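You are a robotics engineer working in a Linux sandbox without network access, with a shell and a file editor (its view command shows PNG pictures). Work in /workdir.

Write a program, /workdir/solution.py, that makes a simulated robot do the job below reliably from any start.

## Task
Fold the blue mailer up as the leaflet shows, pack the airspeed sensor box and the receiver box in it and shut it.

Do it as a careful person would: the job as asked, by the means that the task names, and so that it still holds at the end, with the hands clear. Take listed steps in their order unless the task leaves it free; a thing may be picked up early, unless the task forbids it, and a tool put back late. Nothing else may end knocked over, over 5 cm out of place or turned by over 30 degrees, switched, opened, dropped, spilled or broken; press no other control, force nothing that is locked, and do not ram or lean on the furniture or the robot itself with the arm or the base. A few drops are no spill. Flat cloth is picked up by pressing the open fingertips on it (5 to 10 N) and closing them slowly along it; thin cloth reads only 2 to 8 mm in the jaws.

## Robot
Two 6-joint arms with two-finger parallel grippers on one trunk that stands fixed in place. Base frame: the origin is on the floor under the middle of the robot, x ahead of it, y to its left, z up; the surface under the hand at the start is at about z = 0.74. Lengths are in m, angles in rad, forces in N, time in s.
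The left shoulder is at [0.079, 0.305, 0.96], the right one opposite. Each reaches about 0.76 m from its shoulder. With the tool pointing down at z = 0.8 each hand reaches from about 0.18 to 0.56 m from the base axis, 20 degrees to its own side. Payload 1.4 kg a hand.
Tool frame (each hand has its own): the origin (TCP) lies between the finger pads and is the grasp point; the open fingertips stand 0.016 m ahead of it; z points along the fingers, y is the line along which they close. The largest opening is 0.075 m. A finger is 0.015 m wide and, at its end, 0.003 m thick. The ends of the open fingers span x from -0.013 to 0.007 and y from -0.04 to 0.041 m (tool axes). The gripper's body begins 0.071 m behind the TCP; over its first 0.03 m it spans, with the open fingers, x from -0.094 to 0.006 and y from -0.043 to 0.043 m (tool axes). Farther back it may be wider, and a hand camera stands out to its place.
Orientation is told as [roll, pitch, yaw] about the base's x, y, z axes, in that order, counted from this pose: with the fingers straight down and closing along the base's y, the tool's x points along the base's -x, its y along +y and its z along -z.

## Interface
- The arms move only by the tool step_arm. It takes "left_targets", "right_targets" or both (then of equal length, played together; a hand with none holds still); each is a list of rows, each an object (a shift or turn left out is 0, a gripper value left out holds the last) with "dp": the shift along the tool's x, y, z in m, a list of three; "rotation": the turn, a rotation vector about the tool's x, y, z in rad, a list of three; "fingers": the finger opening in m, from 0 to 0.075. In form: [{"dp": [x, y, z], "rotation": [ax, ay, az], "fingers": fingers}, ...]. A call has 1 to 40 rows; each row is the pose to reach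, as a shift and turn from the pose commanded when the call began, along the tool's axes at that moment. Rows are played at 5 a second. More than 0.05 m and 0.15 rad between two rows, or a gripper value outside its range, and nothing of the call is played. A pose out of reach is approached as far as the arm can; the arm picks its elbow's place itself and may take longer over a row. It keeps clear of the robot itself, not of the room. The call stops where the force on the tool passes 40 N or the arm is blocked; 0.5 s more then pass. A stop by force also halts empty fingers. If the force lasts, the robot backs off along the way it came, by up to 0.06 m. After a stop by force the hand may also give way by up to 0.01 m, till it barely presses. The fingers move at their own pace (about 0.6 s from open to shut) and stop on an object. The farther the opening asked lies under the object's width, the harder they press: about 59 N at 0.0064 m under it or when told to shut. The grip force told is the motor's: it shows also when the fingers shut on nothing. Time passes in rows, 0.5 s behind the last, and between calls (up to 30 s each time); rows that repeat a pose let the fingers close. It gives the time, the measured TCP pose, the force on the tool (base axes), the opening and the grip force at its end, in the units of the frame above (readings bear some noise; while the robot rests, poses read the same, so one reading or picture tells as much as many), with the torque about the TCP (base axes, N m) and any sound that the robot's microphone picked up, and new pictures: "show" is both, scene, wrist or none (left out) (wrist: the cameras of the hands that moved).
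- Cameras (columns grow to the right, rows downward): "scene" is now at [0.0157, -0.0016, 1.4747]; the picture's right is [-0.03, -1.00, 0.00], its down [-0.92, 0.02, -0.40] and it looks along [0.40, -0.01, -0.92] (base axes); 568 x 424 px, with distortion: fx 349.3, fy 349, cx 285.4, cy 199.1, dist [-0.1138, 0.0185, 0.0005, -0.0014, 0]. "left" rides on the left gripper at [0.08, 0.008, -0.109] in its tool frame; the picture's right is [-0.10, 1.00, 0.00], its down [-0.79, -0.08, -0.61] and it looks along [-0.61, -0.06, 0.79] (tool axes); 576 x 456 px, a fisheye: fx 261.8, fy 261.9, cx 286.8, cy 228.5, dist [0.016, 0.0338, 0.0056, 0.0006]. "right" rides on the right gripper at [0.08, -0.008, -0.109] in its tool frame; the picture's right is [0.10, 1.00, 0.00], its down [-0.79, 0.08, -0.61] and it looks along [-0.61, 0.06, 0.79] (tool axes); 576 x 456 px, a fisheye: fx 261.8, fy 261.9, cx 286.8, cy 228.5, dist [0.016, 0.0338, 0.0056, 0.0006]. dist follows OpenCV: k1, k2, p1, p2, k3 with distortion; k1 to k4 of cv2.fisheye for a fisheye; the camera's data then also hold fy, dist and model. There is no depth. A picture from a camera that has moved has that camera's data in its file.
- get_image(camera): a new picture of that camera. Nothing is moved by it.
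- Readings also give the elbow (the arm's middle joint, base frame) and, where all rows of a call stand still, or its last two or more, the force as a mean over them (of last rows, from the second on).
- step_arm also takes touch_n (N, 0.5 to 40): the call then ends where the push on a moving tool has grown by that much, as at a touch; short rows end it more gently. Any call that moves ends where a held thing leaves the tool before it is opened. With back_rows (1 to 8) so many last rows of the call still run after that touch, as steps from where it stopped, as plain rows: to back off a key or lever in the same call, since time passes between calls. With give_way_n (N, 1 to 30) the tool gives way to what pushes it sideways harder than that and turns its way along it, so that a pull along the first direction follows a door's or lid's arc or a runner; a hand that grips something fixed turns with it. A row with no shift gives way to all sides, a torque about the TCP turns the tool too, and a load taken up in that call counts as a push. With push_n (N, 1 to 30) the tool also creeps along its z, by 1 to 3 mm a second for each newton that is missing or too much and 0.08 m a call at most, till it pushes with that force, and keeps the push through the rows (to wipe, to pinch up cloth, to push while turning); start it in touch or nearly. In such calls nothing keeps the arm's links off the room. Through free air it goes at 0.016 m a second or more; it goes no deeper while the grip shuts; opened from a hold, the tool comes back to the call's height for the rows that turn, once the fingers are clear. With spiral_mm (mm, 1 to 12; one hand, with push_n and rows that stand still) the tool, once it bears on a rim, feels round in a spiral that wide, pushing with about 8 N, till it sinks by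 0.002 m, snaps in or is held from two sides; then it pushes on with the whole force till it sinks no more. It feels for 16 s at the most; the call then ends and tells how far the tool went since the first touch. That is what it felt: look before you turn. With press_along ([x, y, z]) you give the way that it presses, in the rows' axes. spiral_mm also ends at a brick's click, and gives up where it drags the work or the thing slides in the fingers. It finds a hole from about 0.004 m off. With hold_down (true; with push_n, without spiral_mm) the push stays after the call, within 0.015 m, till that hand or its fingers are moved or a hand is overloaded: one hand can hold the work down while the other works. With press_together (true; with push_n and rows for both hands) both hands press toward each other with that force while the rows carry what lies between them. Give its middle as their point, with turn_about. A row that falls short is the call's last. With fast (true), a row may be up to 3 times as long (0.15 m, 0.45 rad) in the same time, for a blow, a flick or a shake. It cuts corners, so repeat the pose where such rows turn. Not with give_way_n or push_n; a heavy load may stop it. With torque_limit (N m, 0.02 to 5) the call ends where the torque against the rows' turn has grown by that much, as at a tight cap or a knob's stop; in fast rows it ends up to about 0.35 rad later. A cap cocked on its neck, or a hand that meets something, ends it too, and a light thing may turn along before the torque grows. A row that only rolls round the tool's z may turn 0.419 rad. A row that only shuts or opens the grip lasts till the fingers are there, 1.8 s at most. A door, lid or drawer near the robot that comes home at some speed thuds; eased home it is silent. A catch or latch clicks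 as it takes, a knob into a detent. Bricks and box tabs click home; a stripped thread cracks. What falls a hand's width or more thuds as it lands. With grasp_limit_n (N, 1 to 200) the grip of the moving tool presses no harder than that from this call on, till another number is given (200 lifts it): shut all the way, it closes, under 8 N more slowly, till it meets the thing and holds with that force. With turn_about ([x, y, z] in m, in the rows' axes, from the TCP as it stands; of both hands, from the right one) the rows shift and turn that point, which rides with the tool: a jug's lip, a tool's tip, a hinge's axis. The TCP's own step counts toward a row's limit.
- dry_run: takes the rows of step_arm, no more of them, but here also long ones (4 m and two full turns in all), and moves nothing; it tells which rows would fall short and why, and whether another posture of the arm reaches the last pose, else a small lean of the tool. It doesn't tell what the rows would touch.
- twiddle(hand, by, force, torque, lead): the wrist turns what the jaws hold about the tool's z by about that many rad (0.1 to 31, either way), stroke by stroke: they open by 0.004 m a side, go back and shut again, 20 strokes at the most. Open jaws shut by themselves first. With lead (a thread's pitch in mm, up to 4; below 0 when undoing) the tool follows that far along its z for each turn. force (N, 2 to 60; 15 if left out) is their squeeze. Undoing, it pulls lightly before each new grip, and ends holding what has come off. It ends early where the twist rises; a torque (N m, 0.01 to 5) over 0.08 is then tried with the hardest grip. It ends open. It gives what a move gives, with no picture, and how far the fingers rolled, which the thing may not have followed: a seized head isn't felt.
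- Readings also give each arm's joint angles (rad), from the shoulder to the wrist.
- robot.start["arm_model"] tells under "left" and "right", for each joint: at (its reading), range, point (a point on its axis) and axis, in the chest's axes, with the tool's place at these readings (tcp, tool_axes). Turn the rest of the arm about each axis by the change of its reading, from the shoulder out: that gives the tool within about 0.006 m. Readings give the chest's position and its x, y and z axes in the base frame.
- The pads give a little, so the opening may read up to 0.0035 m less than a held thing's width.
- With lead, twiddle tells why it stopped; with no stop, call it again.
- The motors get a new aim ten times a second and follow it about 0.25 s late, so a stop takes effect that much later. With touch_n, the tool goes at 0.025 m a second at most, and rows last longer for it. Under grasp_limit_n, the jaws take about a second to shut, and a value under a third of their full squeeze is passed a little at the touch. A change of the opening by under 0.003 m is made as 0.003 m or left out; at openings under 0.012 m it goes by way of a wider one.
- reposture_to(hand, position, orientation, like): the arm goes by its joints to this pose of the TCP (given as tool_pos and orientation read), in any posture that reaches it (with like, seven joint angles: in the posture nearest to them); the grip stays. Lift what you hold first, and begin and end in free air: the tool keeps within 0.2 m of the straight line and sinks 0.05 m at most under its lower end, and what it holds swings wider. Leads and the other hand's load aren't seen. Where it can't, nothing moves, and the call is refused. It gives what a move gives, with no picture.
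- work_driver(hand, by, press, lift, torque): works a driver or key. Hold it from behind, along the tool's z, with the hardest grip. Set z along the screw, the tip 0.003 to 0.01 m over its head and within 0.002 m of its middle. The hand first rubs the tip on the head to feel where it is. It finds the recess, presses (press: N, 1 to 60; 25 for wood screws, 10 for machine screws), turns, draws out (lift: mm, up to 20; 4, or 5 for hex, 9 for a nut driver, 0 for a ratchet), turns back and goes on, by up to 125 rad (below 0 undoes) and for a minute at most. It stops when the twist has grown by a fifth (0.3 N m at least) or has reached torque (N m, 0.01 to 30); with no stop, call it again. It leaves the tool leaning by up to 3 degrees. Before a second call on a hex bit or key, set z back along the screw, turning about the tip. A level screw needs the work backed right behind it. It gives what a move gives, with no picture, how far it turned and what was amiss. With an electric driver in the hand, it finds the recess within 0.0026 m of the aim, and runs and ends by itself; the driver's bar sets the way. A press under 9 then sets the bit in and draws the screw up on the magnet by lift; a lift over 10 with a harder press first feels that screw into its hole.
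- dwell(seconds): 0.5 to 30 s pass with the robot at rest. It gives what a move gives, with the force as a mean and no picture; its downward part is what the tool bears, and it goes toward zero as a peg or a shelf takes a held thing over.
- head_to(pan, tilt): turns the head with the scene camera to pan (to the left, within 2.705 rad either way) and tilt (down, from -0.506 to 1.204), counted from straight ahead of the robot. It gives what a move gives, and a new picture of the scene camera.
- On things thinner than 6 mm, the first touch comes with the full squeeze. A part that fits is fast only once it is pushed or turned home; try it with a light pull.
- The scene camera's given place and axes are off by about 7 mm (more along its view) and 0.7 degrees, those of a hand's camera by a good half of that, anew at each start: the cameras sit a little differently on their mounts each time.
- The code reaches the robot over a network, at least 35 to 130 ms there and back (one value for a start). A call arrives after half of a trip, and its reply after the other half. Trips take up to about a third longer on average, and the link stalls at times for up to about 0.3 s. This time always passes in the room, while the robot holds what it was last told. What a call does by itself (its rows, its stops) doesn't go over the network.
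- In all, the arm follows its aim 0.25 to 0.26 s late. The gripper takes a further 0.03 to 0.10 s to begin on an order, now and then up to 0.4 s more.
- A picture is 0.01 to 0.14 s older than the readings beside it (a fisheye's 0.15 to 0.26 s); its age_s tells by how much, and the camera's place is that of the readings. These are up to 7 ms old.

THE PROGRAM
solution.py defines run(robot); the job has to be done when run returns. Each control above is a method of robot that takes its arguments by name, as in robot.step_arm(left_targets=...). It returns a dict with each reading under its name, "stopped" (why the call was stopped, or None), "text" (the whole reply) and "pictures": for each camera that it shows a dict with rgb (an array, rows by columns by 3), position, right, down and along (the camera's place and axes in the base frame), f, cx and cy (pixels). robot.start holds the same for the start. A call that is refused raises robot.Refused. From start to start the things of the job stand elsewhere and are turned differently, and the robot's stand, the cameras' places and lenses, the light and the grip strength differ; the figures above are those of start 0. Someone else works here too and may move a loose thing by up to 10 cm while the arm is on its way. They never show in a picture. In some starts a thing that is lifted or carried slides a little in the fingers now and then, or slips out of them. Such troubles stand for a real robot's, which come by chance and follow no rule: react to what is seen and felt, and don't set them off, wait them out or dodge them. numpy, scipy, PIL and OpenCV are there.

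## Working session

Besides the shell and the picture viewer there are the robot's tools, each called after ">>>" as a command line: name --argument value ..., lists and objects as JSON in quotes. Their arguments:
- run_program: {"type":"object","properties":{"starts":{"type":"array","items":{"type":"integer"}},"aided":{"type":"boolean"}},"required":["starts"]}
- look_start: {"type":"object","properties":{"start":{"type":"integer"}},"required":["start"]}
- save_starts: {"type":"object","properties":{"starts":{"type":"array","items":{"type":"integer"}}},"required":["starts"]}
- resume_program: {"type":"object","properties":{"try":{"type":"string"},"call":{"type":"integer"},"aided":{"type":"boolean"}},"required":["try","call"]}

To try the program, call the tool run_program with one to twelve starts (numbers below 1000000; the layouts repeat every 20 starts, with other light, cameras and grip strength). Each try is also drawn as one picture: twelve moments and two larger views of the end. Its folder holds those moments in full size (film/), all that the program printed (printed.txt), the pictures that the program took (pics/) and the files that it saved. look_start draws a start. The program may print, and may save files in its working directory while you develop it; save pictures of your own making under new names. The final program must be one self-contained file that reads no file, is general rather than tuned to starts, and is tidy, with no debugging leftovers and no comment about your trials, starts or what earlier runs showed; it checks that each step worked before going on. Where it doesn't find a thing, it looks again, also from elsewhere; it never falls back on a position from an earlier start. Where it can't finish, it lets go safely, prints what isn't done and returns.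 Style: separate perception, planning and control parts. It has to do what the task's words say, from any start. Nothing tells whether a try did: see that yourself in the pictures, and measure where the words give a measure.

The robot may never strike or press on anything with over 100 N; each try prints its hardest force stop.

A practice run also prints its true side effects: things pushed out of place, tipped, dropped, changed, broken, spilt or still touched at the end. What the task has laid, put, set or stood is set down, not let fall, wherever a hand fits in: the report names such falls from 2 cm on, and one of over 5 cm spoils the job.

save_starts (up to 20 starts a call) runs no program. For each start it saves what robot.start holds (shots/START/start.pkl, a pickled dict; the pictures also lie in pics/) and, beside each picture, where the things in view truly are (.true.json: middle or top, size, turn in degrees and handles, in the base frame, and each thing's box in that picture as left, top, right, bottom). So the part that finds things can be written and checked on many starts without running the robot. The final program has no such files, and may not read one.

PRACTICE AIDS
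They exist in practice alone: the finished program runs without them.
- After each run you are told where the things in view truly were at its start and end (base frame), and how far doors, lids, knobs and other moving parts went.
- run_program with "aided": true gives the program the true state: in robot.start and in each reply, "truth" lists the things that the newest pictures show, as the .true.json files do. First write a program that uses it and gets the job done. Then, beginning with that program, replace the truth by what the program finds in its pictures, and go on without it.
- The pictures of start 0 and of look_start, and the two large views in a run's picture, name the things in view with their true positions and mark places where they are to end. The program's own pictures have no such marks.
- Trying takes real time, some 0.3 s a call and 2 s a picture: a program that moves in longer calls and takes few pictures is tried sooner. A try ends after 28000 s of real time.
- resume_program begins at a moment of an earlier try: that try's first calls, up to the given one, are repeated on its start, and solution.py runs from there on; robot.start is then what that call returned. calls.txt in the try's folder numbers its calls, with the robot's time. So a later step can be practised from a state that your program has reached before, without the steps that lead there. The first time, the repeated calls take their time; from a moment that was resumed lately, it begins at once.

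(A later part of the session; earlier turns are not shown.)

```bash
cd /workdir; cat dev/h.py dev/ops.py; cat dev/seq.py
```

```text
from geo import *
import glob, os
G9=M9@inv(T_of(Rz(21.9),[0.3153,-0.0361,0.74]))
ST9=pickle.load(open('/workdir/shots/9/start.pkl','rb'))
ABBR={'front wall':'F','back wall':'B','lid':'L','tuck flap':'T'}
for w_,c_ in (('left','l'),('right','r')):
    for k_,v_ in (('outer wall','O'),('wall top','P'),('inner wall','I'),('back ear','BE'),('front ear','FE'),('lid wing','W')): ABBR[w_+' '+k_]=c_+v_
def tang(r):
    T={ABBR.get(t['name'][12:],t['name']):t for t in r.get('truth',[]) if 'now' in t and 'mailer' in t['name']}; a={k:t['now'] for k,t in T.items()}; M=tpose(r)
    if M is not None:
        for n,s,kids in (('B',1,('L','lBE','rBE')),('F',-1,('lFE','rFE'))):
            v=[app(inv(M),T[k]['pivot']) for k in kids if k in T]
            if n not in a and v: a[n]=float(np.degrees(np.arctan2(v[0][2]-0.0013,s*v[0][0]-0.0564)).round())
    return a
PIV={'F':(-56.4,0),'B':(56.4,0),'lO':(0,93.2),'rO':(0,-93.2)}
def tpose(r):
    t=truth(r,'blue mailer')
    if not t: return None
    A=[(0,0)];B=[t['centre'][:2]]
    for u in r['truth']:
        n=ABBR.get(u['name'][12:])
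        if n in PIV and 'pivot' in u: A.append(PIV[n]); B.append(u['pivot'][:2])
    A=np.array(A)*MM;B=np.array(B); yaw=(t['yaw']+90+90)%180-90
    if len(A)>2:
        a=A-A.mean(0); b=B-B.mean(0); yaw=np.clip(np.degrees(np.arctan2((a[:,0]*b[:,1]-a[:,1]*b[:,0]).sum(),(a*b).sum())),yaw-.5,yaw+.5)
    R=Rz(yaw); return T_of(R,[*(B.mean(0)-R[:2,:2]@A.mean(0)),0.74])
class Dev(FRig):
    def __init__(s,robot,run=None,call=0):
        st=robot.start; robot.start=ST9; super().__init__(robot,DQ9,CM9,M9); robot.start=st; s.r=st; s.states={}; s.n0=call
        if run:
            s.states={k:v for k,v in pickle.load(open(glob.glob(f'/workdir/runs/{run}*')[0]+'/states.pkl','rb')).items() if k<=call}
            s.cmd,s.w,s.q,s.M,r=s.states[call]; s.cmd=dict(s.cmd); s.w=dict(s.w); s.q=dict(s.q)
            if st['time']==0: s.r=r; robot.resume(r,s.cmd)
    def note(s):
        s.states[s.n0+len(s.log)]=(dict(s.cmd),dict(s.w),dict(s.q),s.M.copy(),{k:v for k,v in s.r.items() if k!='pictures'})
    def save(s):
        super().save(); pickle.dump(s.states,open('states.pkl','wb'))
    def do(s,**kw):
        r=super().do(**kw); s.note(); return r
    def wait(s,t):
        s.r=s.robot.dwell(seconds=t); s.log.append(dict(s.r,tag='dwell',cmd=dict(s.cmd))); s.note()
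    def setM(s,M):
        D=inv(M)@s.M; s.M=M
        s.w={h:W(app(D,w.p),D[:3,:3]@w.R,D[:3,:3]@w.F,w.at,w.f) for h,w in s.w.items()}; s.note()
    def sync(s):
        M=tpose(s.r)
        if M is not None: s.setM(G9@M)
    def rep(s,t,h='right',only=None):
        r=s.r; M=tpose(r); m=truth(r,'blue mailer'); d=''
        if M is not None:
            D=inv(s.M)@G9@M; d=f'box {D[0,3]*1e3:.0f},{D[1,3]*1e3:.0f},{np.degrees(logm(D[:3,:3])[2]):.1f}'+(f" tilt{m['tilt']}" if m['tilt'] else '')
        print(f"{s.n0+len(s.log)} {t} err",((app(s.true(h),s.w[h].at)-s.w[h].p)*1e3).round(1),' '.join(f'{k}={v:.{int(abs(v)<10)}f}' for k,v in sorted(tang(r).items()) if abs(v)>=0.25 and (not only or k in only)),d)
TIP=(0,0,0.012)
def P(h,x,y,z,yaw=0,roll=0,pitch=0,F=(0,0,0),f=None,at=TIP):
    """Waypoint in mm, y counted outward on that hand's side."""
    s=-1 if h=='right' else 1
    return W([x*MM,s*y*MM,z*MM],att(yaw,roll,pitch,h),(F[0],s*F[1],F[2]),(at[0],s*at[1],at[2]),f)
def chk(h,w,a,x0=0.39,y0=0): return reach(h,w.T,x0,y0)+' '+clear(w.T,w.f or 0,a)
from h import *
LOW=(0,0.0375,0.012)   # tip of the outer finger when open
OT={'left':'right','right':'left'}
def up(g,h,dz=0.06,f=None):
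    w=g.w[h]; g.do(**{h:[W(w.p,w.R,at=w.at),W(w.p+[0,0,dz],w.R,at=w.at,f=f)]},ds=0.02)
def park(g,h,show='none'):
    w=P(h,-30,230,170,0,25,10,f=0.075); g.do(**{h:[w]},show=show)
def drag(g,x0,y0,yaw=0,pt=(95,75),N=6,tries=5,gain=1.55):
    goal=g.want=G9@T_of(Rz(yaw),[x0,y0,0.74])
    for k in range(tries):
        D=inv(g.M)@goal; ang=np.degrees(logm(D[:3,:3])[2])
        if np.linalg.norm(D[:2,3])<0.012 and abs(ang)<3: break
        ws={}; n=max(int(abs(ang)/10)+1,int(np.linalg.norm(D[:2,3])/0.025)+1)
        for h in HANDS:
            p=P(h,*pt,2.6).p; ps=[app(lerp(np.eye(4),D,gain*i/n),p) for i in range(n+1)]
            def A(p): return g.M[:3,:3].T@att(0,12,np.interp(app(g.M,p)[0],[0.3,0.6],[0,25]),h)
            d=ps[-1]-p; d*=0.8*N/(np.linalg.norm(d)+0.001); F=np.array([0,0,-N])
            ws[h]=[[W(p+[0,0,0.05],A(p),f=0)],[W(p+[0,0,0.006],A(p)),W(p,A(p),F),W(p,A(p),F)],[W(q,A(q),F+d) for q in ps+ps[-1:]]+[W(ps[-1],A(ps[-1]),F*0.5),W(ps[-1]+[0,0,0.01],A(ps[-1])),W(ps[-1]+[0,0,0.05],A(ps[-1]))]]
        for i,ds in enumerate((0.03,0.015,0.03)): g.do(**{h:ws[h][i] for h in HANDS},ds=ds,hold=[0,1,0][i])
        g.sync(); print('drag',(inv(G9)@g.M)[:2,3].round(3),np.degrees(logm((inv(G9)@g.M)[:3,:3])[2]).round(1))
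def hold(g,h,x,y,a,F=14):
    g.do(**{h:[P(h,x,y,60,*a,f=0)]}); g.do(**{h:[P(h,x,y,9,*a),P(h,x,y,2.6,*a),P(h,x,y,2.6,*a,F=(0,0,-F))]},ds=0.015,hold=2)
def pry(g,h,Q,e,L,top,F=2.2,show='none'):
    """Q(d,z,Fin,Fup): waypoint d mm outward; lifts the edge at d=e, L from its hinge, by friction."""
    g.do(**{h:[Q(e+8,12,0,0),Q(e+6,0,0,-3),Q(e+3,0,2,-2),Q(e,0,3.5,-2),Q(e,0,F,-2)]},ds=0.006); g.rep('touch',h)
    ws=[]
    for a in np.linspace(0,top,int(top*L/57/10)+2)[1:]:
        c,s=cs(a); ws.append(Q(e-L+L*c,L*s,F*c,1.0))
    g.do(**{h:ws},ds=0.03,show=show); g.rep('lift',h)
    g.do(**{h:[Q(e-L+L*c+3,L*s,0,0),Q(e+14,L*s,0,0)]}); g.rep('off',h)
def barc(th,y,r,p,F=1.5,rad=45):
    c,s=cs(th); return P('right',56.4+rad*c+5*s,y,rad*s-3*c+1,0,r,p,F=(-F*s,0,F*c))
def pry(g,h,Q,L,top,F=8,show='none',rep=True):
    """Q(d,z,Fin,Fup): waypoint d mm outward of the edge."""
    g.do(**{h:[Q(12,30,0,0)]},hold=0); g.do(**{h:[Q(12,12,0,0),Q(9,4,0,0)]},hold=0)
    g.do(**{h:[Q(8,0,0,-2),Q(8,0,0,-2.5),Q(0,0,4,-2.5),Q(0,0,5,-2.5),Q(0,0,F,-4),Q(0,0,F,-4)]},hold=0)
    u=(Q(1,0,0,0).p-Q(0,0,0,0).p)*1e3; e=(app(g.true(h),g.w[h].at)-g.w[h].p)*1e3; d0=e@u; z0=e[2]
    ws=[]
    for a in np.linspace(0,top,int(top*L/57/8)+2)[1:]:
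        c,s=cs(a); ws.append(Q(d0+L*c-L,z0+L*s,F*c,2-0.6*F*s))
    g.do(**{h:ws},ds=0.03,hold=0,show=show)
    if rep: g.rep(f'lift {d0:.1f} {z0:.1f}',h)
    d,z=d0+L*c-L,z0+L*s
    g.do(**{h:[Q(d+4,z,0,0),Q(16,z,0,0),Q(16,z+25,0,0)]},hold=0)
    if rep: g.rep('off',h)
def on(h,a,n,x,y,z,yaw,roll,pitch=0,F=(0,0,0),f=None,at=TIP):
    """Waypoint given in the flat coordinates of panel n (side panels without l/r), with the folds at angles a."""
    c=h[0]; a={(k if k in PAN else c+k):v for k,v in a.items()}; T=frames(a)[n if n in PAN else c+n]; w=P(h,x,y,z,yaw,roll,pitch,F,f,at)
    return W(app(T,w.p),T[:3,:3]@w.R,T[:3,:3]@w.F,w.at,f)
def crease(th,L):
    t=np.radians(th); return 0.085*L/113*min(t,0.19+0.445*(t-0.19))
def wingw(h,th,om,psi=18,e=-3,push=1.0,lid=0):
    w=on(h,{'B':th,'L':lid,'W':om},'W',188,112+e,1.3,psi,90,f=0); p=on(h,{'B':th},'B',119.3,100,1.3,0,0,F=(0,0,push*crease(th,180)/0.063))
    return W(p.p,w.R,p.F,app(inv(w.T),p.p),0)
def shift(g,h,x0,y0,yaw=0):
    g.want=G9@T_of(Rz(yaw),[x0,y0,0.74]); D=inv(g.M)@g.want; w=g.w[h]
    g.do(**{h:[W(w.p,w.R,(0,0,-2),at=w.at),W(app(D,w.p)+[0.016,0,-0.002],D[:3,:3]@w.R,(1,0,0),at=w.at)]},ds=0.015,da=0.05,hold=2); g.sync()
def frontw(h,th,r,strut,roll,pitch,f,y=60,e=0,push=1.0,up=0):
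    p=on(h,{'F':th},'F',-56.4-r,y,0,0,0,F=(strut,-strut/4,push*crease(th,180)/(r*MM)))
    return W(p.p+[e*MM,0,0],att(90,roll,pitch,h),p.F+[0,0,up],(0.004*min(pitch/10,1),(f/2)*(1 if h=='right' else -1),0.012),f)
def touch(g,h,Q,F=8):
    g.do(**{h:[Q(12,30,0,0)]},hold=0); g.do(**{h:[Q(12,12,0,0),Q(9,4,0,0)]},hold=0)
    g.do(**{h:[Q(8,0,0,-2),Q(8,0,0,-2.5),Q(0,0,4,-2.5),Q(0,0,5,-2.5),Q(0,0,F,-4),Q(0,0,F,-4)]},hold=0)
    u=(Q(1,0,0,0).p-Q(0,0,0,0).p)*1e3; e=(app(g.true(h),g.w[h].at)-g.w[h].p)*1e3; return e@u,e[2]
def pry2(g,h,Q,L,top,F=12,step=8,upf=1.5,down=4):
    g.do(**{h:[Q(12,30,0,0)]},hold=0); g.do(**{h:[Q(12,12,0,0),Q(9,4,0,0)]},hold=0)
    g.do(**{h:[Q(8,0,0,-2),Q(8,0,0,-3),Q(0,0,4,-3),Q(0,0,6,-down),Q(0,0,F,-down),Q(0,0,F,-down)]},hold=0)
    u=(Q(1,0,0,0).p-Q(0,0,0,0).p)*1e3; e=(app(g.true(h),g.w[h].at)-g.w[h].p)*1e3; d0=e@u; z0=e[2]
    ws=[]
    for a in np.linspace(0,top,int(top*L/57/step)+2)[1:]:
        c,s=cs(a); ws.append(Q(d0+L*c-L,z0+L*s,F*c,upf-0.6*F*s))
    g.do(**{h:ws},ds=0.03,hold=0,df=20)
    g.rep(f'F{F} step{step} lift {d0:.1f} {z0:.1f}',h,only=('F','rW','lW','rI','lI','rO','lO','rP','lP'))
    d,z=d0+L*c-L,z0+L*s
    g.do(**{h:[Q(d+4,z,0,0),Q(16,z,0,0),Q(16,z+25,0,0)]},hold=0)
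def moved(T,w): return W(app(T,w.p),T[:3,:3]@w.R,T[:3,:3]@w.F,w.at,w.f)
def tiltw(h,phi,th,om): return moved(inv(frames({'F':phi})['F']),wingw(h,th,om,push=0))
def edgew(h,th,y=55,roll=-8,pitch=32,gap=0,push=1.0,strut=1.0):
    """Shut fingers against the front wall's edge, 13 mm above their end."""
    p=on(h,{'F':th},'F',-119.5,y,0,0,0,F=(strut*push,0,push*crease(th,180)/0.063))
    return W(p.p-[(4+gap)*MM,0,0],att(90,roll,pitch,h),p.F,(0,0,-0.002),0)
def facew(h,th,y=42,r=50,roll=-22,pitch=42,push=1.0):
    p=on(h,{'F':th},'F',-56.4-r,y,-2,0,0,F=(0,0,push*crease(th,180)/(r*MM)))
    return W(p.p,att(90,roll,pitch,h),p.F,(0.003,0,0.012),0)
def edgew(h,th,y=55,roll=-10,pitch=32,e=(0,0,0),push=1.0,strut=1.0,up=1.5):
    """Shut fingers against the front wall's edge, 15 mm above their end."""
    p=on(h,{'F':th},'F',-119.5,y,0,0,0,F=(strut*push,0,push*crease(th,180)/0.063))
    return W(p.p+np.array(e)*MM-[4.5*MM,0,0],att(90,roll,pitch,h),p.F+[0,0,up],(0,0,-0.005),0)
def err(g,h): return (app(g.true(h),g.w[h].at)-g.w[h].p)*1e3
def edgew(h,th,deep,y=40,roll=-22,pitch=30,gap=0,push=1.0):
    """Shut fingers against the front wall's edge, their end `deep` mm under it."""
    p=on(h,{'F':th},'F',-119.5,y,0,0,0,F=(0,0,push*crease(th,180)/0.063))
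    return W(p.p-[(gap+1)*MM,0,deep*MM],att(90,roll,pitch,h),p.F+[push,0,0],(0.003,0,0.012),0)
def earw(h,a,ear,e,yaw,roll=63,pitch=5,r=43,zz=14,gap=0,push=1.0):
    sg=1 if ear=='BE' else -1
    p=on(h,{**a,ear:e},ear,sg*(56.4+zz),90+r,-gap,0,0,F=(0,0,push*crease(max(e,0),57)/(r*MM)))
    return W(p.p,att(yaw,roll,pitch,h),p.F,(-0.0025+sg*np.interp(e,[50,120],[0.0055,-0.0055]),0,0.012),0)
def earpath(h,a,ear):
    """The finger sinks as it goes, which draws the wall upright."""
    wall=ear[0]; A=lambda e:{**a,wall:np.interp(e,[0,90],[a[wall],90])}
    yaws=(12,12,5,-5,-15,-24,-28) if ear=='BE' else (-15,-15,-15,-12,-10,-8,-5)
    return [earw(h,A(e),ear,e,y,r,zz=z,gap=0 if e else 12,push=e>0) for e,y,r,z in zip((0,15,40,65,90,112,130),yaws,(62,62,62,62,62,62,62),(32,32,30,28,25,22,19))]
def flapw(h,O,PI,roll,pitch,f=0,s=38,push=1.0,I=None):
    """Inner finger's tip on the back of the inner wall, s mm from its hinge."""
    p=on(h,{'O':O,'P':PI,'I':PI if I is None else I},'I',0,163+s,-1,0,0,F=(0,0,push*crease(PI,107)/0.042))
    return W(p.p,att(0,roll,pitch,h),p.F,(0.002,(f/2+0.001)*(1 if h=='right' else -1),0.012),f)
from ops import *
K=('B','F','L','rBE','rFE','rO','rP','rI','lBE','lFE','lO','lP','lI')
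def down(w,F): return W(w.p,w.R,(0,0,-F),w.at,w.f)
def s_tilt(g,h):
    o=OT[h]
    g.do(**{h:[wingw(h,75,15,push=0)]}); up(g,o,0.07)
    g.do(**{o:[P(o,0,60,80,90,-8,25)]})
    shift(g,h,0.41,0.0); g.rep('moved',h)
    hold(g,o,-84,45,(90,-14,25),F=14); g.sync()
    g.do(**{h:[tiltw(h,*a) for a in ((0,75,15),(15,65,14),(30,55,12),(45,45,11),(60,35,10),(78,22,8))]})
    g.do(**{h:[tiltw(h,*a) for a in ((60,35,10),(45,45,11),(34,52,12))]})
    up(g,o,0.07)
    g.do(**{h:[tiltw(h,*a) for a in ((17,64,14),(0,75,15))]}); g.rep('0',h); g.sync()
def s_back(g,h):
    o=OT[h]
    g.do(**{o:[P(o,-60,170,100,90,0,15),P(o,0,200,70,0,15,0)]})
    hold(g,o,0,185,(0,15,0)); g.sync()
    g.do(**{h:[wingw(h,80,13),wingw(h,100,5),wingw(h,120,-3),wingw(h,130,-5),down(wingw(h,143,-5),10)]}); g.rep('140',h)
    g.wait(30); g.rep('held',h)
    g.do(**{h:[wingw(h,122,-5,push=0.5),wingw(h,104,-5,push=0.2),wingw(h,94,-3,push=0)]})
    w=g.w[h]; g.do(**{h:[W(w.p,w.R,at=w.at,f=0.05)]},hold=3)
    g.do(**{h:[W(w.p-0.045*w.R[:,2],w.R,at=w.at)]})
    g.do(**{h:[P(h,20,200,130,0,40,0),P(h,-20,180,120,60,0,15),P(h,-110,100,100,90,-10,15,f=0)]}); g.rep('rest',h); g.sync()
def s_front(g,h):
    o=OT[h]
    up(g,o,0.08); g.do(**{o:[P(o,-10,190,90,90,-10,35),P(o,10,58,90,90,-10,35)]}); hold(g,o,18,55,(90,-10,35),F=22); g.sync()
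    th=tang(g.r).get('F',35)
    a=edgew(h,th,18,gap=12,push=0); b=W(a.p+[0,0,0.04],a.R,at=a.at,f=0)
    g.do(**{h:[b,a]})
    g.do(**{h:[edgew(h,*a) for a in ((th,18),(45,16),(57,14),(68,13))]+[facew(h,82,r=51,pitch=36),facew(h,95),facew(h,110),facew(h,125),facew(h,143,push=3)]}); g.rep('140',h)
    g.wait(30); g.rep('hold',h)
    g.do(**{h:[facew(h,120,push=0.4),facew(h,95,push=0.2),facew(h,70,push=0)]}); up(g,h); g.rep('rest',h); g.sync()
def s_ears(g,h):
    a={'F':84,'B':84}
    g.do(**{h:[P(h,-60,120,120,70,0,25),P(h,0,200,90,20,45,10),P(h,70,175,40,12,62,5)]})
    for ear in ('BE','FE'):
        ws=earpath(h,a,ear); w=ws[0]; s=1 if h=='left' else -1
        g.do(**{h:[W(w.p+[0,s*0.035,0.005],w.R,at=w.at),w]})
        g.do(**{h:ws[1:]}); g.rep('130',h,only=K); g.wait(10)
        yaw=-25 if ear=='BE' else -8; A={'F':90,'B':90}
        g.do(**{h:[earw(h,A,ear,118,yaw,56,zz=10),earw(h,A,ear,100,yaw,54,zz=6,push=0.5),P(h,0,125,14,yaw,54,5),P(h,0,170,40,yaw,58,5)]}); g.rep('off',h,only=K)
def s_pry(g,h):
    g.do(**{h:[P(h,0,230,60,0,20,5,f=0.05)]}); g.sync()
    Q=lambda d,z,a,b:P(h,0,223.6+d,z,0,5,0,F=(0,-a,b),at=(0,0.025,0.012),f=0.05)
    pry2(g,h,Q,60,40,F=9)
def s_raise(g,h):
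    S=lambda y,z,F=0:P(h,0,y,z,0,52,15,F=(0,0,F),f=0,at=(0.003,0.002,0.012))
    g.do(**{h:[S(250,45),S(246,8)]}); g.do(**{h:[S(240,1,-1),S(214,1,-1),S(203,12),flapw(h,20,10,52,15)]},ds=0.012); g.rep('20',h,only=K)
    for A in ((40,16,58,22,0),(56,24,62,25,0.02),(72,33,58,25,0.06),(82,45,46,25,0.066)):
        g.do(**{h:[flapw(h,*A)]}); g.rep(str(A[:2]),h,only=K)
def wallw(h,wall,th,yaw,y=80,r=34,gap=0,push=1.0,roll=66):
    sg=1 if wall=='B' else -1
    p=on(h,{wall:th},wall,sg*(56.4+r),y,-gap,0,0,F=(0,0,push))
    return W(p.p,att(yaw,roll,5,h),p.F,(-0.0025+sg*0.0055,0,0.012),0)
def s_upright(g,h):
    s=1 if h=='left' else -1
    for wall,yaw,y in (('B',12,82),('F',-18,82)):
        w=wallw(h,wall,76,yaw,y,gap=12,push=0); e=wallw(h,wall,80,yaw,y,gap=8,push=0)
        g.do(**{h:[W(w.p+[0,s*0.075,0.0],w.R,at=w.at),w,wallw(h,wall,97,yaw,y)]},ds=0.02); g.rep('97',h,only=K)
        g.do(**{h:[e,W(e.p+[0,s*0.075,0],e.R,at=e.at)]},ds=0.02); g.rep('off',h,only=K)
def rollw(h,O,P_,I,s,r=42,pitch=25,push=1.0,roll=None):
    """Inner fingertip on the inner wall's back, outer one on the outer wall."""
    a={'O':O,'P':P_,'I':I}; sg=1 if h=='left' else -1
    p=on(h,a,'I',-9,163+s,-0.5,0,0,F=(0,0,push*0.075/(s*MM))); q=on(h,a,'O',0,93.2+r,0,0,0).p
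    d=(q-p.p)*[1,sg,1]; f=np.hypot(d[1],d[2]); ro=np.degrees(np.arctan2(-d[2],d[1]))
    return W(p.p,att(0,ro if roll is None else roll,pitch,h),p.F*(0.5 if roll is None else 1),(0.002,-sg*f/2,0.012),f)

def sq(h,z,f,y=90,F=0,pitch=25,roll=0): return P(h,0,y,z,0,roll,pitch,F=(0,0,-F),f=f,at=(0.002,0,0.012))
def s_raise(g,h):
    S=lambda y,z,F=0:P(h,0,y,z,0,52,15,F=(0,0,F),f=0,at=(0.003,0.002,0.012))
    g.do(**{h:[S(250,45),S(246,8)]}); g.do(**{h:[S(240,1,-1),S(214,1,-1),S(203,12),flapw(h,20,10,52,15)]},ds=0.012); g.rep('20',h,only=K)
    g.do(**{h:[flapw(h,40,12,58,22,s=32),flapw(h,60,14,60,25,0.02,s=26),flapw(h,76,20,60,25,0.04,s=22)]}); g.rep('76',h,only=K)
def s_roll(g,h):
    for A in ((86,40,30,24),(86,55,42,26),(86,70,56,28)):
        g.do(**{h:[rollw(h,*A)]}); g.rep(str(A),h,only=K)
    g.do(**{h:[sq(h,41,0.024,y=86)]}); g.rep('24',h,only=K)
    g.do(**{h:[sq(h,36,0.0)]},hold=5,grasp_limit_n=8,show='wrist'); g.rep('shut',h,only=K); print(g.r[h+'_gripper_width'],g.r[h+'_finger_force'])
    g.do(**{h:[sq(h,34,0.0,F=6)]},hold=3); g.rep('down',h,only=K)
    g.do(**{h:[sq(h,36,0.035)]},hold=5,grasp_limit_n=200); g.do(**{h:[sq(h,110,0.035)]},show='both'); g.rep('off',h,only=K)
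def earpath(h,a,ear):
    wall=ear[0]; A=lambda e:{**a,wall:np.interp(e,[0,90],[a[wall],84])}
    yaws=(12,12,5,-5,-15,-24,-28,-30) if ear=='BE' else (-15,-15,-15,-12,-10,-8,-5,-3)
    return [earw(h,A(e),ear,e,y,62,zz=z,gap=0 if e else 12,push=(e>0)+1.5*(e>140)) for e,y,z in zip((0,15,40,65,90,112,130,146),yaws,(32,32,30,26,22,18,16,16))]
def s_ears(g,h):
    a={'F':84,'B':84}
    g.do(**{h:[P(h,-60,120,120,70,0,25),P(h,0,200,90,20,45,10),P(h,70,175,40,12,62,5)]})
    for ear in ('BE','FE'):
        ws=earpath(h,a,ear); w=ws[0]; s=1 if h=='left' else -1
        g.do(**{h:[W(w.p+[0,s*0.035,0.005],w.R,at=w.at),w]})
        g.do(**{h:ws[1:]}); g.rep('140',h,only=K); g.wait(30); g.rep('held',h,only=K)
        yaw=-25 if ear=='BE' else -8
        g.do(**{h:[earw(h,a,ear,122,yaw,60,zz=14),earw(h,a,ear,100,yaw,58,zz=12,push=0.5),P(h,0,125,18,yaw,58,5),P(h,0,170,40,yaw,58,5)]}); g.rep('off',h,only=K)
def s_roll(g,h):
    for A in ((88,50,14,22),(88,75,20,22),(88,82,45,27),(88,86,66,32)):
        g.do(**{h:[rollw(h,*A,r=36,push=2)]}); g.rep(str(A),h,only=K)
    g.do(**{h:[sq(h,30,0.024,y=86,F=2)]}); g.rep('24',h,only=K)
    g.do(**{h:[sq(h,28,0.0)]},hold=5,grasp_limit_n=15,show='wrist'); g.rep('shut',h,only=K); print(g.r[h+'_gripper_width'],g.r[h+'_finger_force'])
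    g.do(**{h:[sq(h,26,0.0,F=6)]},hold=3); g.rep('down',h,only=K)
    g.do(**{h:[sq(h,30,0.035)]},hold=5,grasp_limit_n=200); g.do(**{h:[sq(h,110,0.035)]},show='both'); g.rep('off',h,only=K)
def rp(g,h,t,only=K): g.rep(t+f" w{g.r[h+'_gripper_width']*1e3:.1f} ft{g.r[h+'_ft_force']}",h,only=only)
def s_roll(g,h):
    k=[h[0]+n for n in 'OPI']+['B','F',h[0]+'BE',h[0]+'FE']
    g.do(**{h:[rollw(h,*A,r=36,push=2) for A in ((88,50,14,22),(88,75,20,22))]}); rp(g,h,'a',k)
    g.do(**{h:[rollw(h,*A,r=36,push=2) for A in ((88,82,45,27),(88,86,66,32))]+[sq(h,26,0.024,y=86)]}); rp(g,h,'b',k)
    g.do(**{h:[sq(h,26,0.0,y=88)]},hold=5,grasp_limit_n=35); rp(g,h,'shut',k)
    for i in range(6):
        if g.r[h+'_gripper_width']<0.0105: break
        g.do(**{h:[sq(h,26,0.0,y=90,F=4)]},hold=8); rp(g,h,'more',k)
    g.do(**{h:[sq(h,26,0.0,F=10)]},hold=5,grasp_limit_n=5); rp(g,h,'5N',k)
    g.do(**{h:[sq(h,20,0.0,F=12)]},hold=5,ds=0.003); rp(g,h,'wipe',k)
    g.do(**{h:[sq(h,30,0.03)]},hold=3,grasp_limit_n=200); g.do(**{h:[sq(h,95,0.03)]}); rp(g,h,'open',k)
def s_click(g,h):
    T=lambda z,F=0:P(h,-10,87,z,0,0,18,F=(0,0,-F),f=0,at=(0.002,0,0.012))
    g.do(**{h:[T(90)]},hold=3); g.do(**{h:[T(70),T(66,10)]},hold=3,ds=0.01); rp(g,h,'press')
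    g.do(**{h:[T(68),T(100)]})
def s_pry(g,h,top=65,F=10):
    g.do(**{h:[P(h,0,230,60,0,20,5,f=0.07)]}); g.sync()
    Q=lambda d,z,a,b:P(h,0,223.6+d,z,0,5,0,F=(0,-a,b),at=(0,0.035,0.012),f=0.07)
    pry2(g,h,Q,62,top,F=F,step=10); rp(g,h,'rest',('lI','lP','lO','rI','rP','rO'))
def s_pry(g,h,top=62,F=10,x=-6):
    g.do(**{h:[P(h,0,230,60,0,20,5,f=0.05)]}); g.sync()
    Q=lambda d,z,a,b:P(h,x,223.6+d,z,0,np.interp(-d,[4,30],[5,24]),0,F=(0,-a,b),at=(0,0.025,0.012),f=0.05)
    pry2(g,h,Q,62,top,F=F,step=10); rp(g,h,'rest',('lI','lP','lO','rI','rP','rO'))
def flapw(h,O,P_,I,roll,pitch,f=0,s=45,push=1.0):
    p=on(h,{'O':O,'P':P_,'I':I},'I',np.interp(O,[20,80],[0,-9]),163+s,-1,0,0,F=(0,0,push))
    return W(p.p,att(0,roll,pitch,h),p.F,(0.002,(f/2+0.001)*(1 if h=='right' else -1),0.012),f)
RAISE=((20,9,12,52,15,0),(42,9,14,56,24,0),(64,9,14,56,30,0.03),(86,10,14,54,30,0.06),(88,32,14,50,30,0.072))
ROLL=((88,55,16,45),(88,68,32,45),(88,72,55,44),(88,74,78,43))
def s_raise(g,h):
    S=lambda y,z,F=0:P(h,0,y,z,0,52,15,F=(0,0,F),f=0,at=(0.003,0.002,0.012))
    g.do(**{h:[S(250,45),S(246,8)]}); g.do(**{h:[S(240,1,-2),S(214,1,-2),S(207,10),flapw(h,*RAISE[0])]},ds=0.012)
    g.do(**{h:[flapw(h,*A) for A in RAISE[1:]]}); rp(g,h,'up',kk(h))
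def kk(h): return [h[0]+n for n in 'OPI']+['B','F',h[0]+'BE',h[0]+'FE']
def inw(h,y,z,Fo,Fu,f=0.034,roll=0,pitch=27):
    return P(h,-9,y,z,0,roll,pitch,F=(0,Fo,Fu),f=f,at=(0.002,-f/2,0.012))
def s_roll(g,h):
    k=kk(h)
    for A in ROLL:
        g.do(**{h:[rollw(h,*A,r=np.interp(A[2],[30,80],[42,26]),push=1.5,pitch=27)]}); rp(g,h,str(A),k)
    g.do(**{h:[inw(h,76,24,4,0)]}); rp(g,h,'4',k)
    g.do(**{h:[inw(h,82,26,7,2),inw(h,85,27,9,4)]},hold=4); rp(g,h,'9',k)
    g.do(**{h:[inw(h,85,27,9,4)]},hold=4); rp(g,h,'9',k)
    g.do(**{h:[inw(h,85,25,6,0),inw(h,85,22,5,-6)]},hold=4); rp(g,h,'down',k)
    g.do(**{h:[inw(h,85,22,2,-1),inw(h,76,26,0,0),inw(h,76,95,0,0)]}); rp(g,h,'off',k)
RAISE=((20,9,12,52,15,0,40),(42,9,14,56,24,0,32),(64,9,14,58,28,0.02,24),(84,12,14,58,28,0.04,18))
ROLL=((88,45,16,16),(88,78,22,18),(88,84,45,24),(88,86,66,30))
def s_roll(g,h):
    k=kk(h)
    for A in ROLL:
        g.do(**{h:[rollw(h,*A,r=np.interp(A[2],[20,66],[40,32]),push=2,pitch=27)]}); rp(g,h,str(A),k)
    g.do(**{h:[inw(h,77,34,5,0)]}); rp(g,h,'5',k)
    g.do(**{h:[inw(h,82,38,9,3),inw(h,85,40,11,5)]},hold=4); rp(g,h,'11',k)
    g.do(**{h:[inw(h,85,40,11,5)]},hold=4); rp(g,h,'11',k)
    g.do(**{h:[inw(h,85,38,7,0),inw(h,85,35,6,-7)]},hold=4); rp(g,h,'down',k)
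    g.do(**{h:[inw(h,85,35,2,-1),inw(h,76,38,0,0),inw(h,76,95,0,0)]}); rp(g,h,'off',k)
def sq(h,z,f,y=90,F=0,pitch=27,roll=0): return P(h,-9,y,z,0,roll,pitch,F=(0,0,-F),f=f,at=(0.002,0,0.012))
def wgw(h,a,e,yaw,roll=68,pitch=5,r=42,x=184,gap=0,push=1.0):
    p=on(h,{**a,'W':e},'W',x,82+r,-gap,0,0,F=(0,0,push*0.075/(r*MM)))
    return W(p.p,att(yaw,roll,pitch,h),p.F,(-0.0025+np.interp(e,[50,120],[0.0055,-0.0055]),0,0.012),0)
WING=((0,12),(20,12),(45,5),(70,-5),(92,-15),(115,-24),(135,-30),(152,-33),(168,-35))
BOX={'B':89,'L':-1,'F':89}
for c_ in 'lr': BOX.update({c_+'O':90,c_+'P':82,c_+'I':98,c_+'BE':90,c_+'FE':90})
def tkw(h,T,p,fam=1,L=-3,r=42,y=55,f=0,push=1.0):
    """Pinch on the tuck; the hand lies in its plane, p degrees outward from its tip."""
    a={'B':89,'L':L,'T':T}; s=1 if h=='left' else -1
    R=frames(a)['T'][:3,:3]@Ry(90)@att(90*fam,0,p*fam,h)
    w=on(h,a,'T',229.2+r,y,1.3,0,0,F=(0,0,0)); return W(w.p,R,w.F,(0,0,0.004),f)
```

```bash
cd /workdir; for r in 041 070 071; do echo "#### $r"; cat runs/${r}_start9/solution.py; done; cat dev/mock.py dev/cam.py dev/mos.py; ls runs/071_start9 runs/071_start9/pics | head -50
```

```text
#### 041
import sys; sys.path.insert(0,'/workdir/dev')
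from ops import *
def run(robot):
    g=Dev(robot); h='right'
    try:
        g.do(left=[P('left',60,200,170,0,12,10,f=0)],right=[P(h,120,200,170,0,12,10,f=0)])
        drag(g,0.27,0.0,-6)
        g.do(right=[P(h,150,150,80,0,5,0,f=0.075)])
        hold(g,'left',170,50,(90,-12,25),F=18)
        Q=lambda d,z,a,b:P(h,186,136+d,z,0,5,0,F=(0,-a,b),at=LOW,f=0.075)
        pry(g,h,Q,54,38)
        up(g,'left'); hold(g,'left',0,50,(90,-8,33)); g.rep('held'); g.sync()
        w=0.024; lo=(0,w/2,0.012); psi=18; e=-3
        R=lambda om,y,z,tau,**k:on(h,{'W':om},'W',188,y+e,z,psi,90-tau,**k)
        def S(y,z,F=0): a=R(42,0,0,0,at=lo,f=w); a.p=P(h,188,y+e,z).p; a.F=np.array([0,0,F]); return a
        g.do(right=[S(150,50),S(148,8)],show='wrist'); g.rep('pre')
        g.do(right=[S(144,2,-1),S(124,2,-1)],ds=0.01); g.rep('in')
        g.do(right=[R(32,124,-1,6,at=lo),R(32,112,-1,2,at=lo)],ds=0.008,show='wrist'); g.rep('up')
        g.do(right=[R(32,112,7,0,f=0.014),R(32,112,1.3,0,f=0)],ds=0.004,hold=4,show='wrist'); g.rep('grip'); print(g.r['right_gripper_width'],g.r['right_finger_force'])
        G=lambda th,om:on(h,{'B':th,'W':om},'W',188,112+e,1.3,psi,90,f=0)
        for a,b in (((10,28),(22,25)),((34,22),(45,20)),((60,17),(75,15))):
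            g.do(right=[G(*a),G(*b)],show='scene'); g.rep(str(b))
    finally: g.save()
#### 070
import sys; sys.path.insert(0,'/workdir/dev')
from seq import *
def run(robot):
    g=Dev(robot,'069',139); h='left'; o='right'; k=kk(h)
    try:
        g.do(left=[sq(h,30,0.028,y=83,F=2),sq(h,16,0.032,y=81,F=4)],hold=2); rp(g,h,'deep',k)
        g.do(left=[sq(h,22,0.0,y=84,F=-2)],hold=5,grasp_limit_n=200); rp(g,h,'shut',k)
        for i in range(8):
            w=g.r[h+'_gripper_width']
            if w<0.0105: break
            g.do(**{h:[sq(h,22,0.0,y=94.5-w*500,F=-3)]},hold=10); rp(g,h,'more %.0f'%g.r[h+'_finger_force'],k)
        g.do(**{h:[sq(h,22,0.0,F=6)]},hold=5,grasp_limit_n=5); rp(g,h,'5N',k)
        g.do(**{h:[sq(h,18,0.0,F=12)]},hold=10,ds=0.003); rp(g,h,'wipe',k)
        g.do(**{h:[sq(h,24,0.03)]},hold=3,grasp_limit_n=200); g.do(**{h:[sq(h,95,0.03)]}); rp(g,h,'open',k)
        s_click(g,h)
    finally: g.save()
#### 071
import sys; sys.path.insert(0,'/workdir/dev')
from seq import *
def run(robot):
    g=Dev(robot,'070',147); h='left'; o='right'; k=('B','L','T','lW','rW'); a={'B':88.5,'L':-1}
    try:
        g.sync(); w=wgw(h,a,0,12,gap=14,push=0)
        g.do(left=[P(h,-20,150,120,0,30,15),P(h,10,190,130,10,60,5),W(w.p+[0,0.05,0],w.R,at=w.at),w])
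        for e,y in WING[1:]:
            g.do(left=[wgw(h,a,e,y)]); rp(g,h,str(e),k)
        g.wait(15); rp(g,h,'held',k)
        g.do(left=[wgw(h,a,135,-30,push=.5),wgw(h,a,105,-20,push=0.2),wgw(h,a,80,-10,push=0),P(h,-10,150,130,0,60,5)],show='both'); rp(g,h,'off',k)
    finally: g.save()
# local pre-check of solution.py: python dev/mock.py [run call]
import sys,os,runpy,io,contextlib; sys.path.insert(0,'/workdir/dev')
from h import *
import h as H
class Mock:
    Refused=RuntimeError
    def __init__(s,st):
        s.start=st; s.r=dict(st); s.cmd={h:read(st,h) for h in HANDS}; s.q={h:joints(st,h) for h in HANDS}; s.n=0; s.f={h:st[h+'_gripper_width'] for h in HANDS}
    def step_arm(s,show=None,**kw):
        s.n+=1; worst=(99,); gap=(99,); path={}
        for h in HANDS:
            C=s.cmd[h]; prev=C; path[h]=[]
            for row in kw.get(h+'_targets',[]):
                T=C@T_of(expm(row['rotation']),row['dp']); D=inv(prev)@T; prev=T; s.f[h]=row.get('fingers',s.f[h])
                assert np.linalg.norm(D[:3,3])<0.05 and np.linalg.norm(logm(D[:3,:3]))<0.15,'row too long'
                s.q[h],e=KIN[h].ik(T,s.q[h]); path[h].append((T,s.f[h]))
            for T,f in path[h][::-3]: worst=min(worst,(chest(T,f),h))
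            s.cmd[h]=prev; s.r[h+'_tool_pos']=list(prev[:3,3]); s.r[h+'_orientation']=list(Rot.from_matrix(prev[:3,:3]@R0.T).as_euler('xyz')); s.r[h+'_joint angles']=list(np.insert(s.q[h],2,0))
        n=max(map(len,path.values()))
        for i in range(n-1,-1,-4):
            a,b=[path[h][i] if path[h] else (s.cmd[h],s.f[h]) for h in HANDS]
            if np.linalg.norm(a[0][:3,3]-b[0][:3,3])<0.25: gap=min(gap,handgap(*a,*b))
        if worst[0]<8 or gap[0]<12: print('WARN call',s.n,'chest',worst,'hands',gap,file=sys.stderr)
        s.r=dict(s.r,time=s.r['time']+0.2*n+0.5,text='',stopped=None); return s.r
    def dwell(s,seconds): s.n+=1; s.r=dict(s.r,time=s.r['time']+seconds); return s.r
    def resume(s,r,cmd): s.r=dict(r); s.cmd=dict(cmd); s.q={h:joints(r,h) for h in HANDS}; s.f={h:r[h+'_gripper_width'] for h in HANDS}
st=dict(ST9,truth=pickle.load(open('/workdir/runs/016_start9/log.pkl','rb'))[0]['truth'])
os.chdir('/workdir/tmp'); m=Mock(st)
import ops
H.Dev.sync=lambda s:s.setM(getattr(s,'want',s.M))
with contextlib.redirect_stdout(io.StringIO()): runpy.run_path('/workdir/solution.py')['run'](m)
print('mock ok',m.n,'calls',round(m.r['time']-st['time']),'s')
import numpy as np, cv2
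from scipy.spatial.transform import Rotation as Rot
def T_of(R,p):
    T=np.eye(4); T[:3,:3]=R; T[:3,3]=p; return T
def camT(pic):
    R=np.array([pic['right'],pic['down'],pic['along']],float).T
    u,_,v=np.linalg.svd(R); return T_of(u@v,pic['position'])
def proj(pic,P):
    P=np.asarray(P,float); d=pic['dist']
    x,y,z=P[...,0],P[...,1],P[...,2]
    if pic['model']=='fisheye':
        r=np.hypot(x,y)+1e-12; th=np.arctan2(r,z); t2=th*th
        s=th*(1+t2*(d[0]+t2*(d[1]+t2*(d[2]+t2*d[3]))))/r
        a,b=x*s,y*s
    else:
        a,b=x/z,y/z; r2=a*a+b*b; k=1+r2*(d[0]+r2*(d[1]+r2*d[4]))
        a,b=a*k+2*d[2]*a*b+d[3]*(r2+2*a*a),b*k+d[2]*(r2+2*b*b)+2*d[3]*a*b
    return np.stack([pic['f']*a+pic['cx'],pic['fy']*b+pic['cy']],-1)
def app(T,P): return np.asarray(P)@T[:3,:3].T+T[:3,3]
def rectify(pic,Tcm,ext=(-0.15,0.32,-0.25,0.25),res=0.0005,z=0.0026):
    xs=np.arange(ext[1],ext[0],-res); ys=np.arange(ext[3],ext[2],-res)
    X,Y=np.meshgrid(xs,ys,indexing='ij')
    uv=proj(pic,app(Tcm,np.stack([X,Y,X*0+z],-1))).astype(np.float32)
    return cv2.remap(pic['rgb'],uv[...,0],uv[...,1],cv2.INTER_CUBIC)
import sys,glob,cv2,numpy as np
# usage: mos.py run cam [last n] : mosaic of a run's pictures
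d=sorted(glob.glob(f'/workdir/runs/{sys.argv[1]}*'))[-1]; cam=sys.argv[2]; n=int(sys.argv[3]) if len(sys.argv)>3 else 6
fs=sorted(glob.glob(f'{d}/pics/*_{cam}.png'))[-n:]; ims=[]
for f in fs:
    im=cv2.imread(f)
    if cam=='scene': im=cv2.resize(im[70:290,110:400],None,fx=1.7,fy=1.7,interpolation=cv2.INTER_CUBIC)
    im=(255*(im/255.)**0.7).astype(np.uint8); cv2.putText(im,f[-13:-4],(5,15),0,0.5,(0,255,255)); ims.append(im)
c=min(3,len(ims)); ims+=[ims[0]*0]*(-len(ims)%c)
cv2.imwrite('/workdir/tmp/a.png',np.vstack([np.hstack(ims[i:i+c]) for i in range(0,len(ims),c)]))
runs/071_start9:
calls.txt
film
film.png
log.pkl
pics
printed.txt
solution.py
states.pkl

runs/071_start9/pics:
212_left.json
212_left.png
212_scene.json
212_scene.png
```

View /workdir/runs/071_start9/film.png

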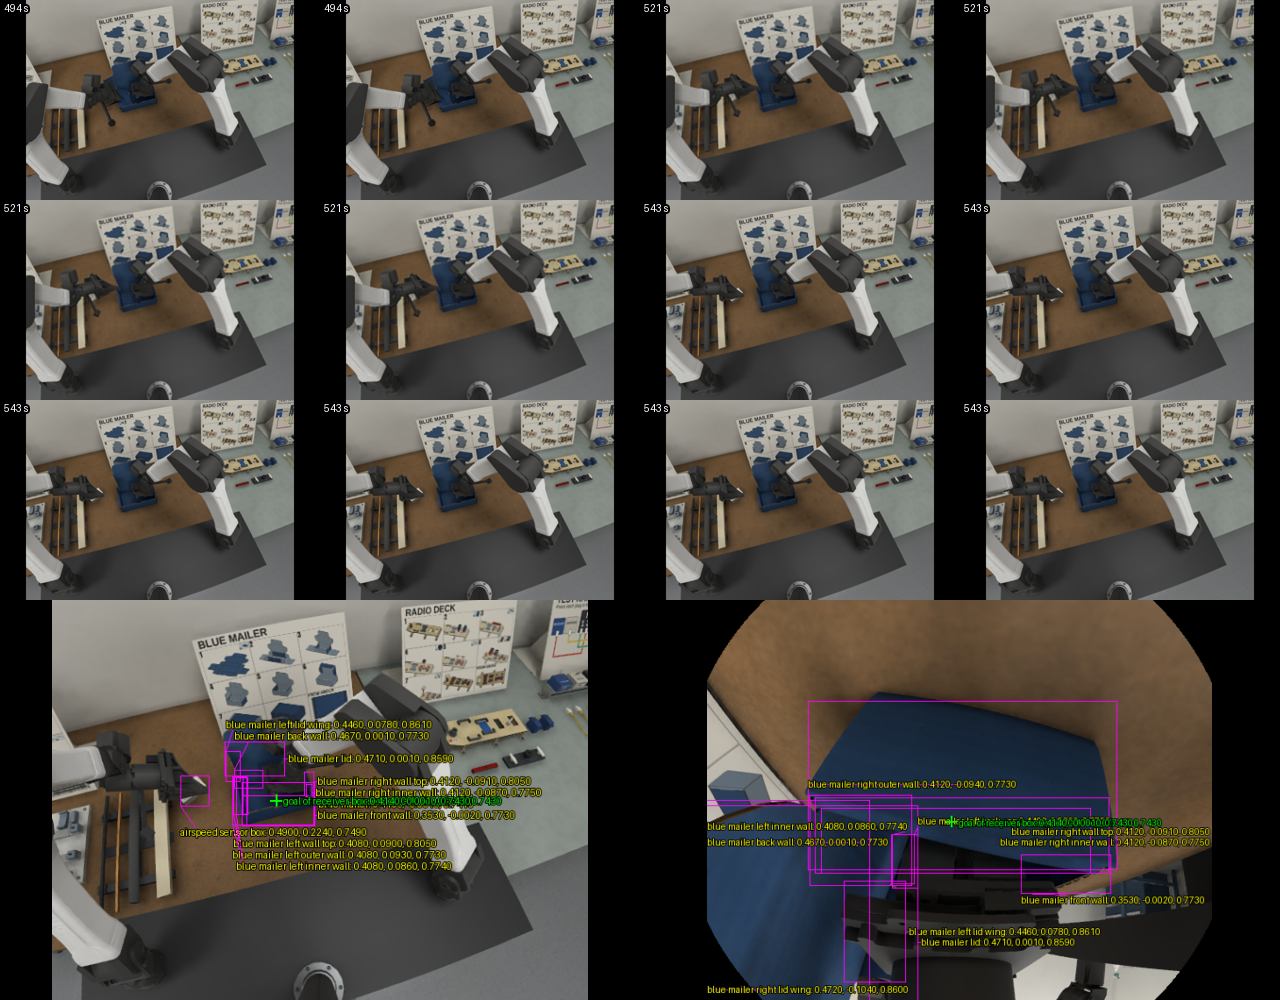

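```bash
cd /workdir; ls start0 start0/pics shots/9 shots/9/pics; cat shots/9/pics/*scene.true.json | head -c 6000; echo; tail -30 runs/071_start9/calls.txt | cut -c1-200
```

```text
shots/9:
pics
start.pkl

shots/9/pics:
000_left.json
000_left.png
000_left.true.json
000_right.json
000_right.png
000_right.true.json
000_scene.json
000_scene.png
000_scene.true.json

start0:
pics

start0/pics:
000_left.json
000_left.png
000_right.json
000_right.png
000_scene.json
000_scene.png
{"time_s": 0.0, "things": [{"name": "blue mailer", "centre": [0.315, -0.036, 0.741], "size": [0.186, 0.113, 0.003], "yaw": -68.0, "tilt": 0, "foot_top_z": [0.74, 0.743], "box": [214, 202, 303, 280]}, {"name": "airspeed sensor box", "centre": [0.467, 0.218, 0.749], "size": [0.076, 0.048, 0.019], "yaw": -48.0, "tilt": 0, "foot_top_z": [0.74, 0.759], "box": [133, 192, 168, 226]}, {"name": "blue mailer inside", "top": [0.319, -0.035, 0.743], "size": [0.142, 0.086], "yaw": -68.0}, {"name": "receiver box", "centre": [0.572, -0.236, 0.749], "size": [0.064, 0.042, 0.018], "yaw": -75.0, "tilt": 0, "foot_top_z": [0.74, 0.758], "box": [292, 130, 319, 152]}, {"name": "carbon tube", "centre": [0.367, 0.462, 0.759], "size": [0.326, 0.01, 0.01], "yaw": 0.0, "tilt": 0, "foot_top_z": [0.754, 0.764], "box": [45, 208, 65, 336]}, {"name": "spruce stringer", "centre": [0.367, 0.422, 0.758], "size": [0.326, 0.006, 0.008], "yaw": 0.0, "tilt": 0, "foot_top_z": [0.754, 0.762], "box": [63, 204, 79, 331]}, {"name": "leading edge strip", "centre": [0.367, 0.375, 0.765], "size": [0.306, 0.018, 0.023], "yaw": 0.0, "tilt": 0, "foot_top_z": [0.754, 0.777], "box": [78, 201, 96, 323]}, {"name": "battery pack", "centre": [0.357, -0.465, 0.75], "size": [0.034, 0.07, 0.02], "yaw": -86.0, "tilt": 0, "foot_top_z": [0.74, 0.76], "box": [397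, 170, 422, 197]}, {"name": "strip holder", "centre": [0.367, 0.38, 0.75], "size": [0.196, 0.22, 0.02], "yaw": -90.0, "tilt": 0, "foot_top_z": [0.74, 0.76], "box": [44, 210, 132, 318]}, {"name": "trailing edge strip", "centre": [0.367, 0.312, 0.76], "size": [0.306, 0.038, 0.013], "yaw": 0.0, "tilt": 0, "foot_top_z": [0.754, 0.767], "box": [106, 195, 126, 318]}, {"name": "clamp bar", "centre": [0.337, -0.615, 0.746], "size": [0.086, 0.013, 0.013], "yaw": -90.0, "tilt": 0, "foot_top_z": [0.74, 0.753], "box": [444, 172, 474, 185]}, {"name": "autopilot", "centre": [0.462, -0.465, 0.748], "size": [0.036, 0.05, 0.017], "yaw": -180.0, "tilt": 0, "foot_top_z": [0.74, 0.757], "box": [382, 146, 405, 163]}, {"name": "satellite antenna", "centre": [0.552, -0.465, 0.773], "size": [0.042, 0.042, 0.058], "yaw": -90.0, "tilt": 0, "foot_top_z": [0.744, 0.802], "box": [377, 113, 392, 130]}, {"name": "peg strip", "centre": [0.337, -0.765, 0.749], "size": [0.144, 0.04, 0.019], "yaw": -90.0, "tilt": 0, "foot_top_z": [0.74, 0.759], "box": [477, 157, 512, 179]}, {"name": "blue mailer right inner wall", "centre": [0.387, -0.217, 0.741], "handles": [[0.396, -0.238, 0.741]], "moves": "turns", "axis": [-0.93, -0.37, 0.0], "pivot": [0.376, -0.188, 0.741], "now": 0.0, "shut_open": [90.0, 0.0], "box": [298, 178, 340, 218]}, {"name": "antenna holder", "centre": [0.552, -0.465, 0.75], "size": [0.048, 0.048, 0.02], "yaw": -90.0, "tilt": 0, "foot_top_z": [0.74, 0.76], "box": [371, 126, 388, 139]}]}
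129 476.3 s step_arm
130 478.5 s step_arm
131 480.5 s step_arm
132 482.7 s step_arm
133 485.5 s step_arm
134 488.1 s step_arm
135 489.6 s step_arm
136 490.8 s step_arm
137 492.4 s step_arm
138 494.3 s step_arm
139 495.7 s step_arm
140 497.5 s step_arm
141 499.6 s step_arm
142 501.8 s step_arm
143 505.0 s step_arm
144 507.2 s step_arm
145 508.6 s step_arm
146 510.2 s step_arm
147 512.5 s step_arm
148 516.5 s step_arm
149 517.5 s step_arm
150 518.7 s step_arm
151 520.0 s step_arm
152 521.2 s step_arm
153 522.4 s step_arm
154 523.4 s step_arm
155 524.3 s step_arm
156 525.3 s step_arm
157 540.9 s dwell
158 543.3 s step_arm
```

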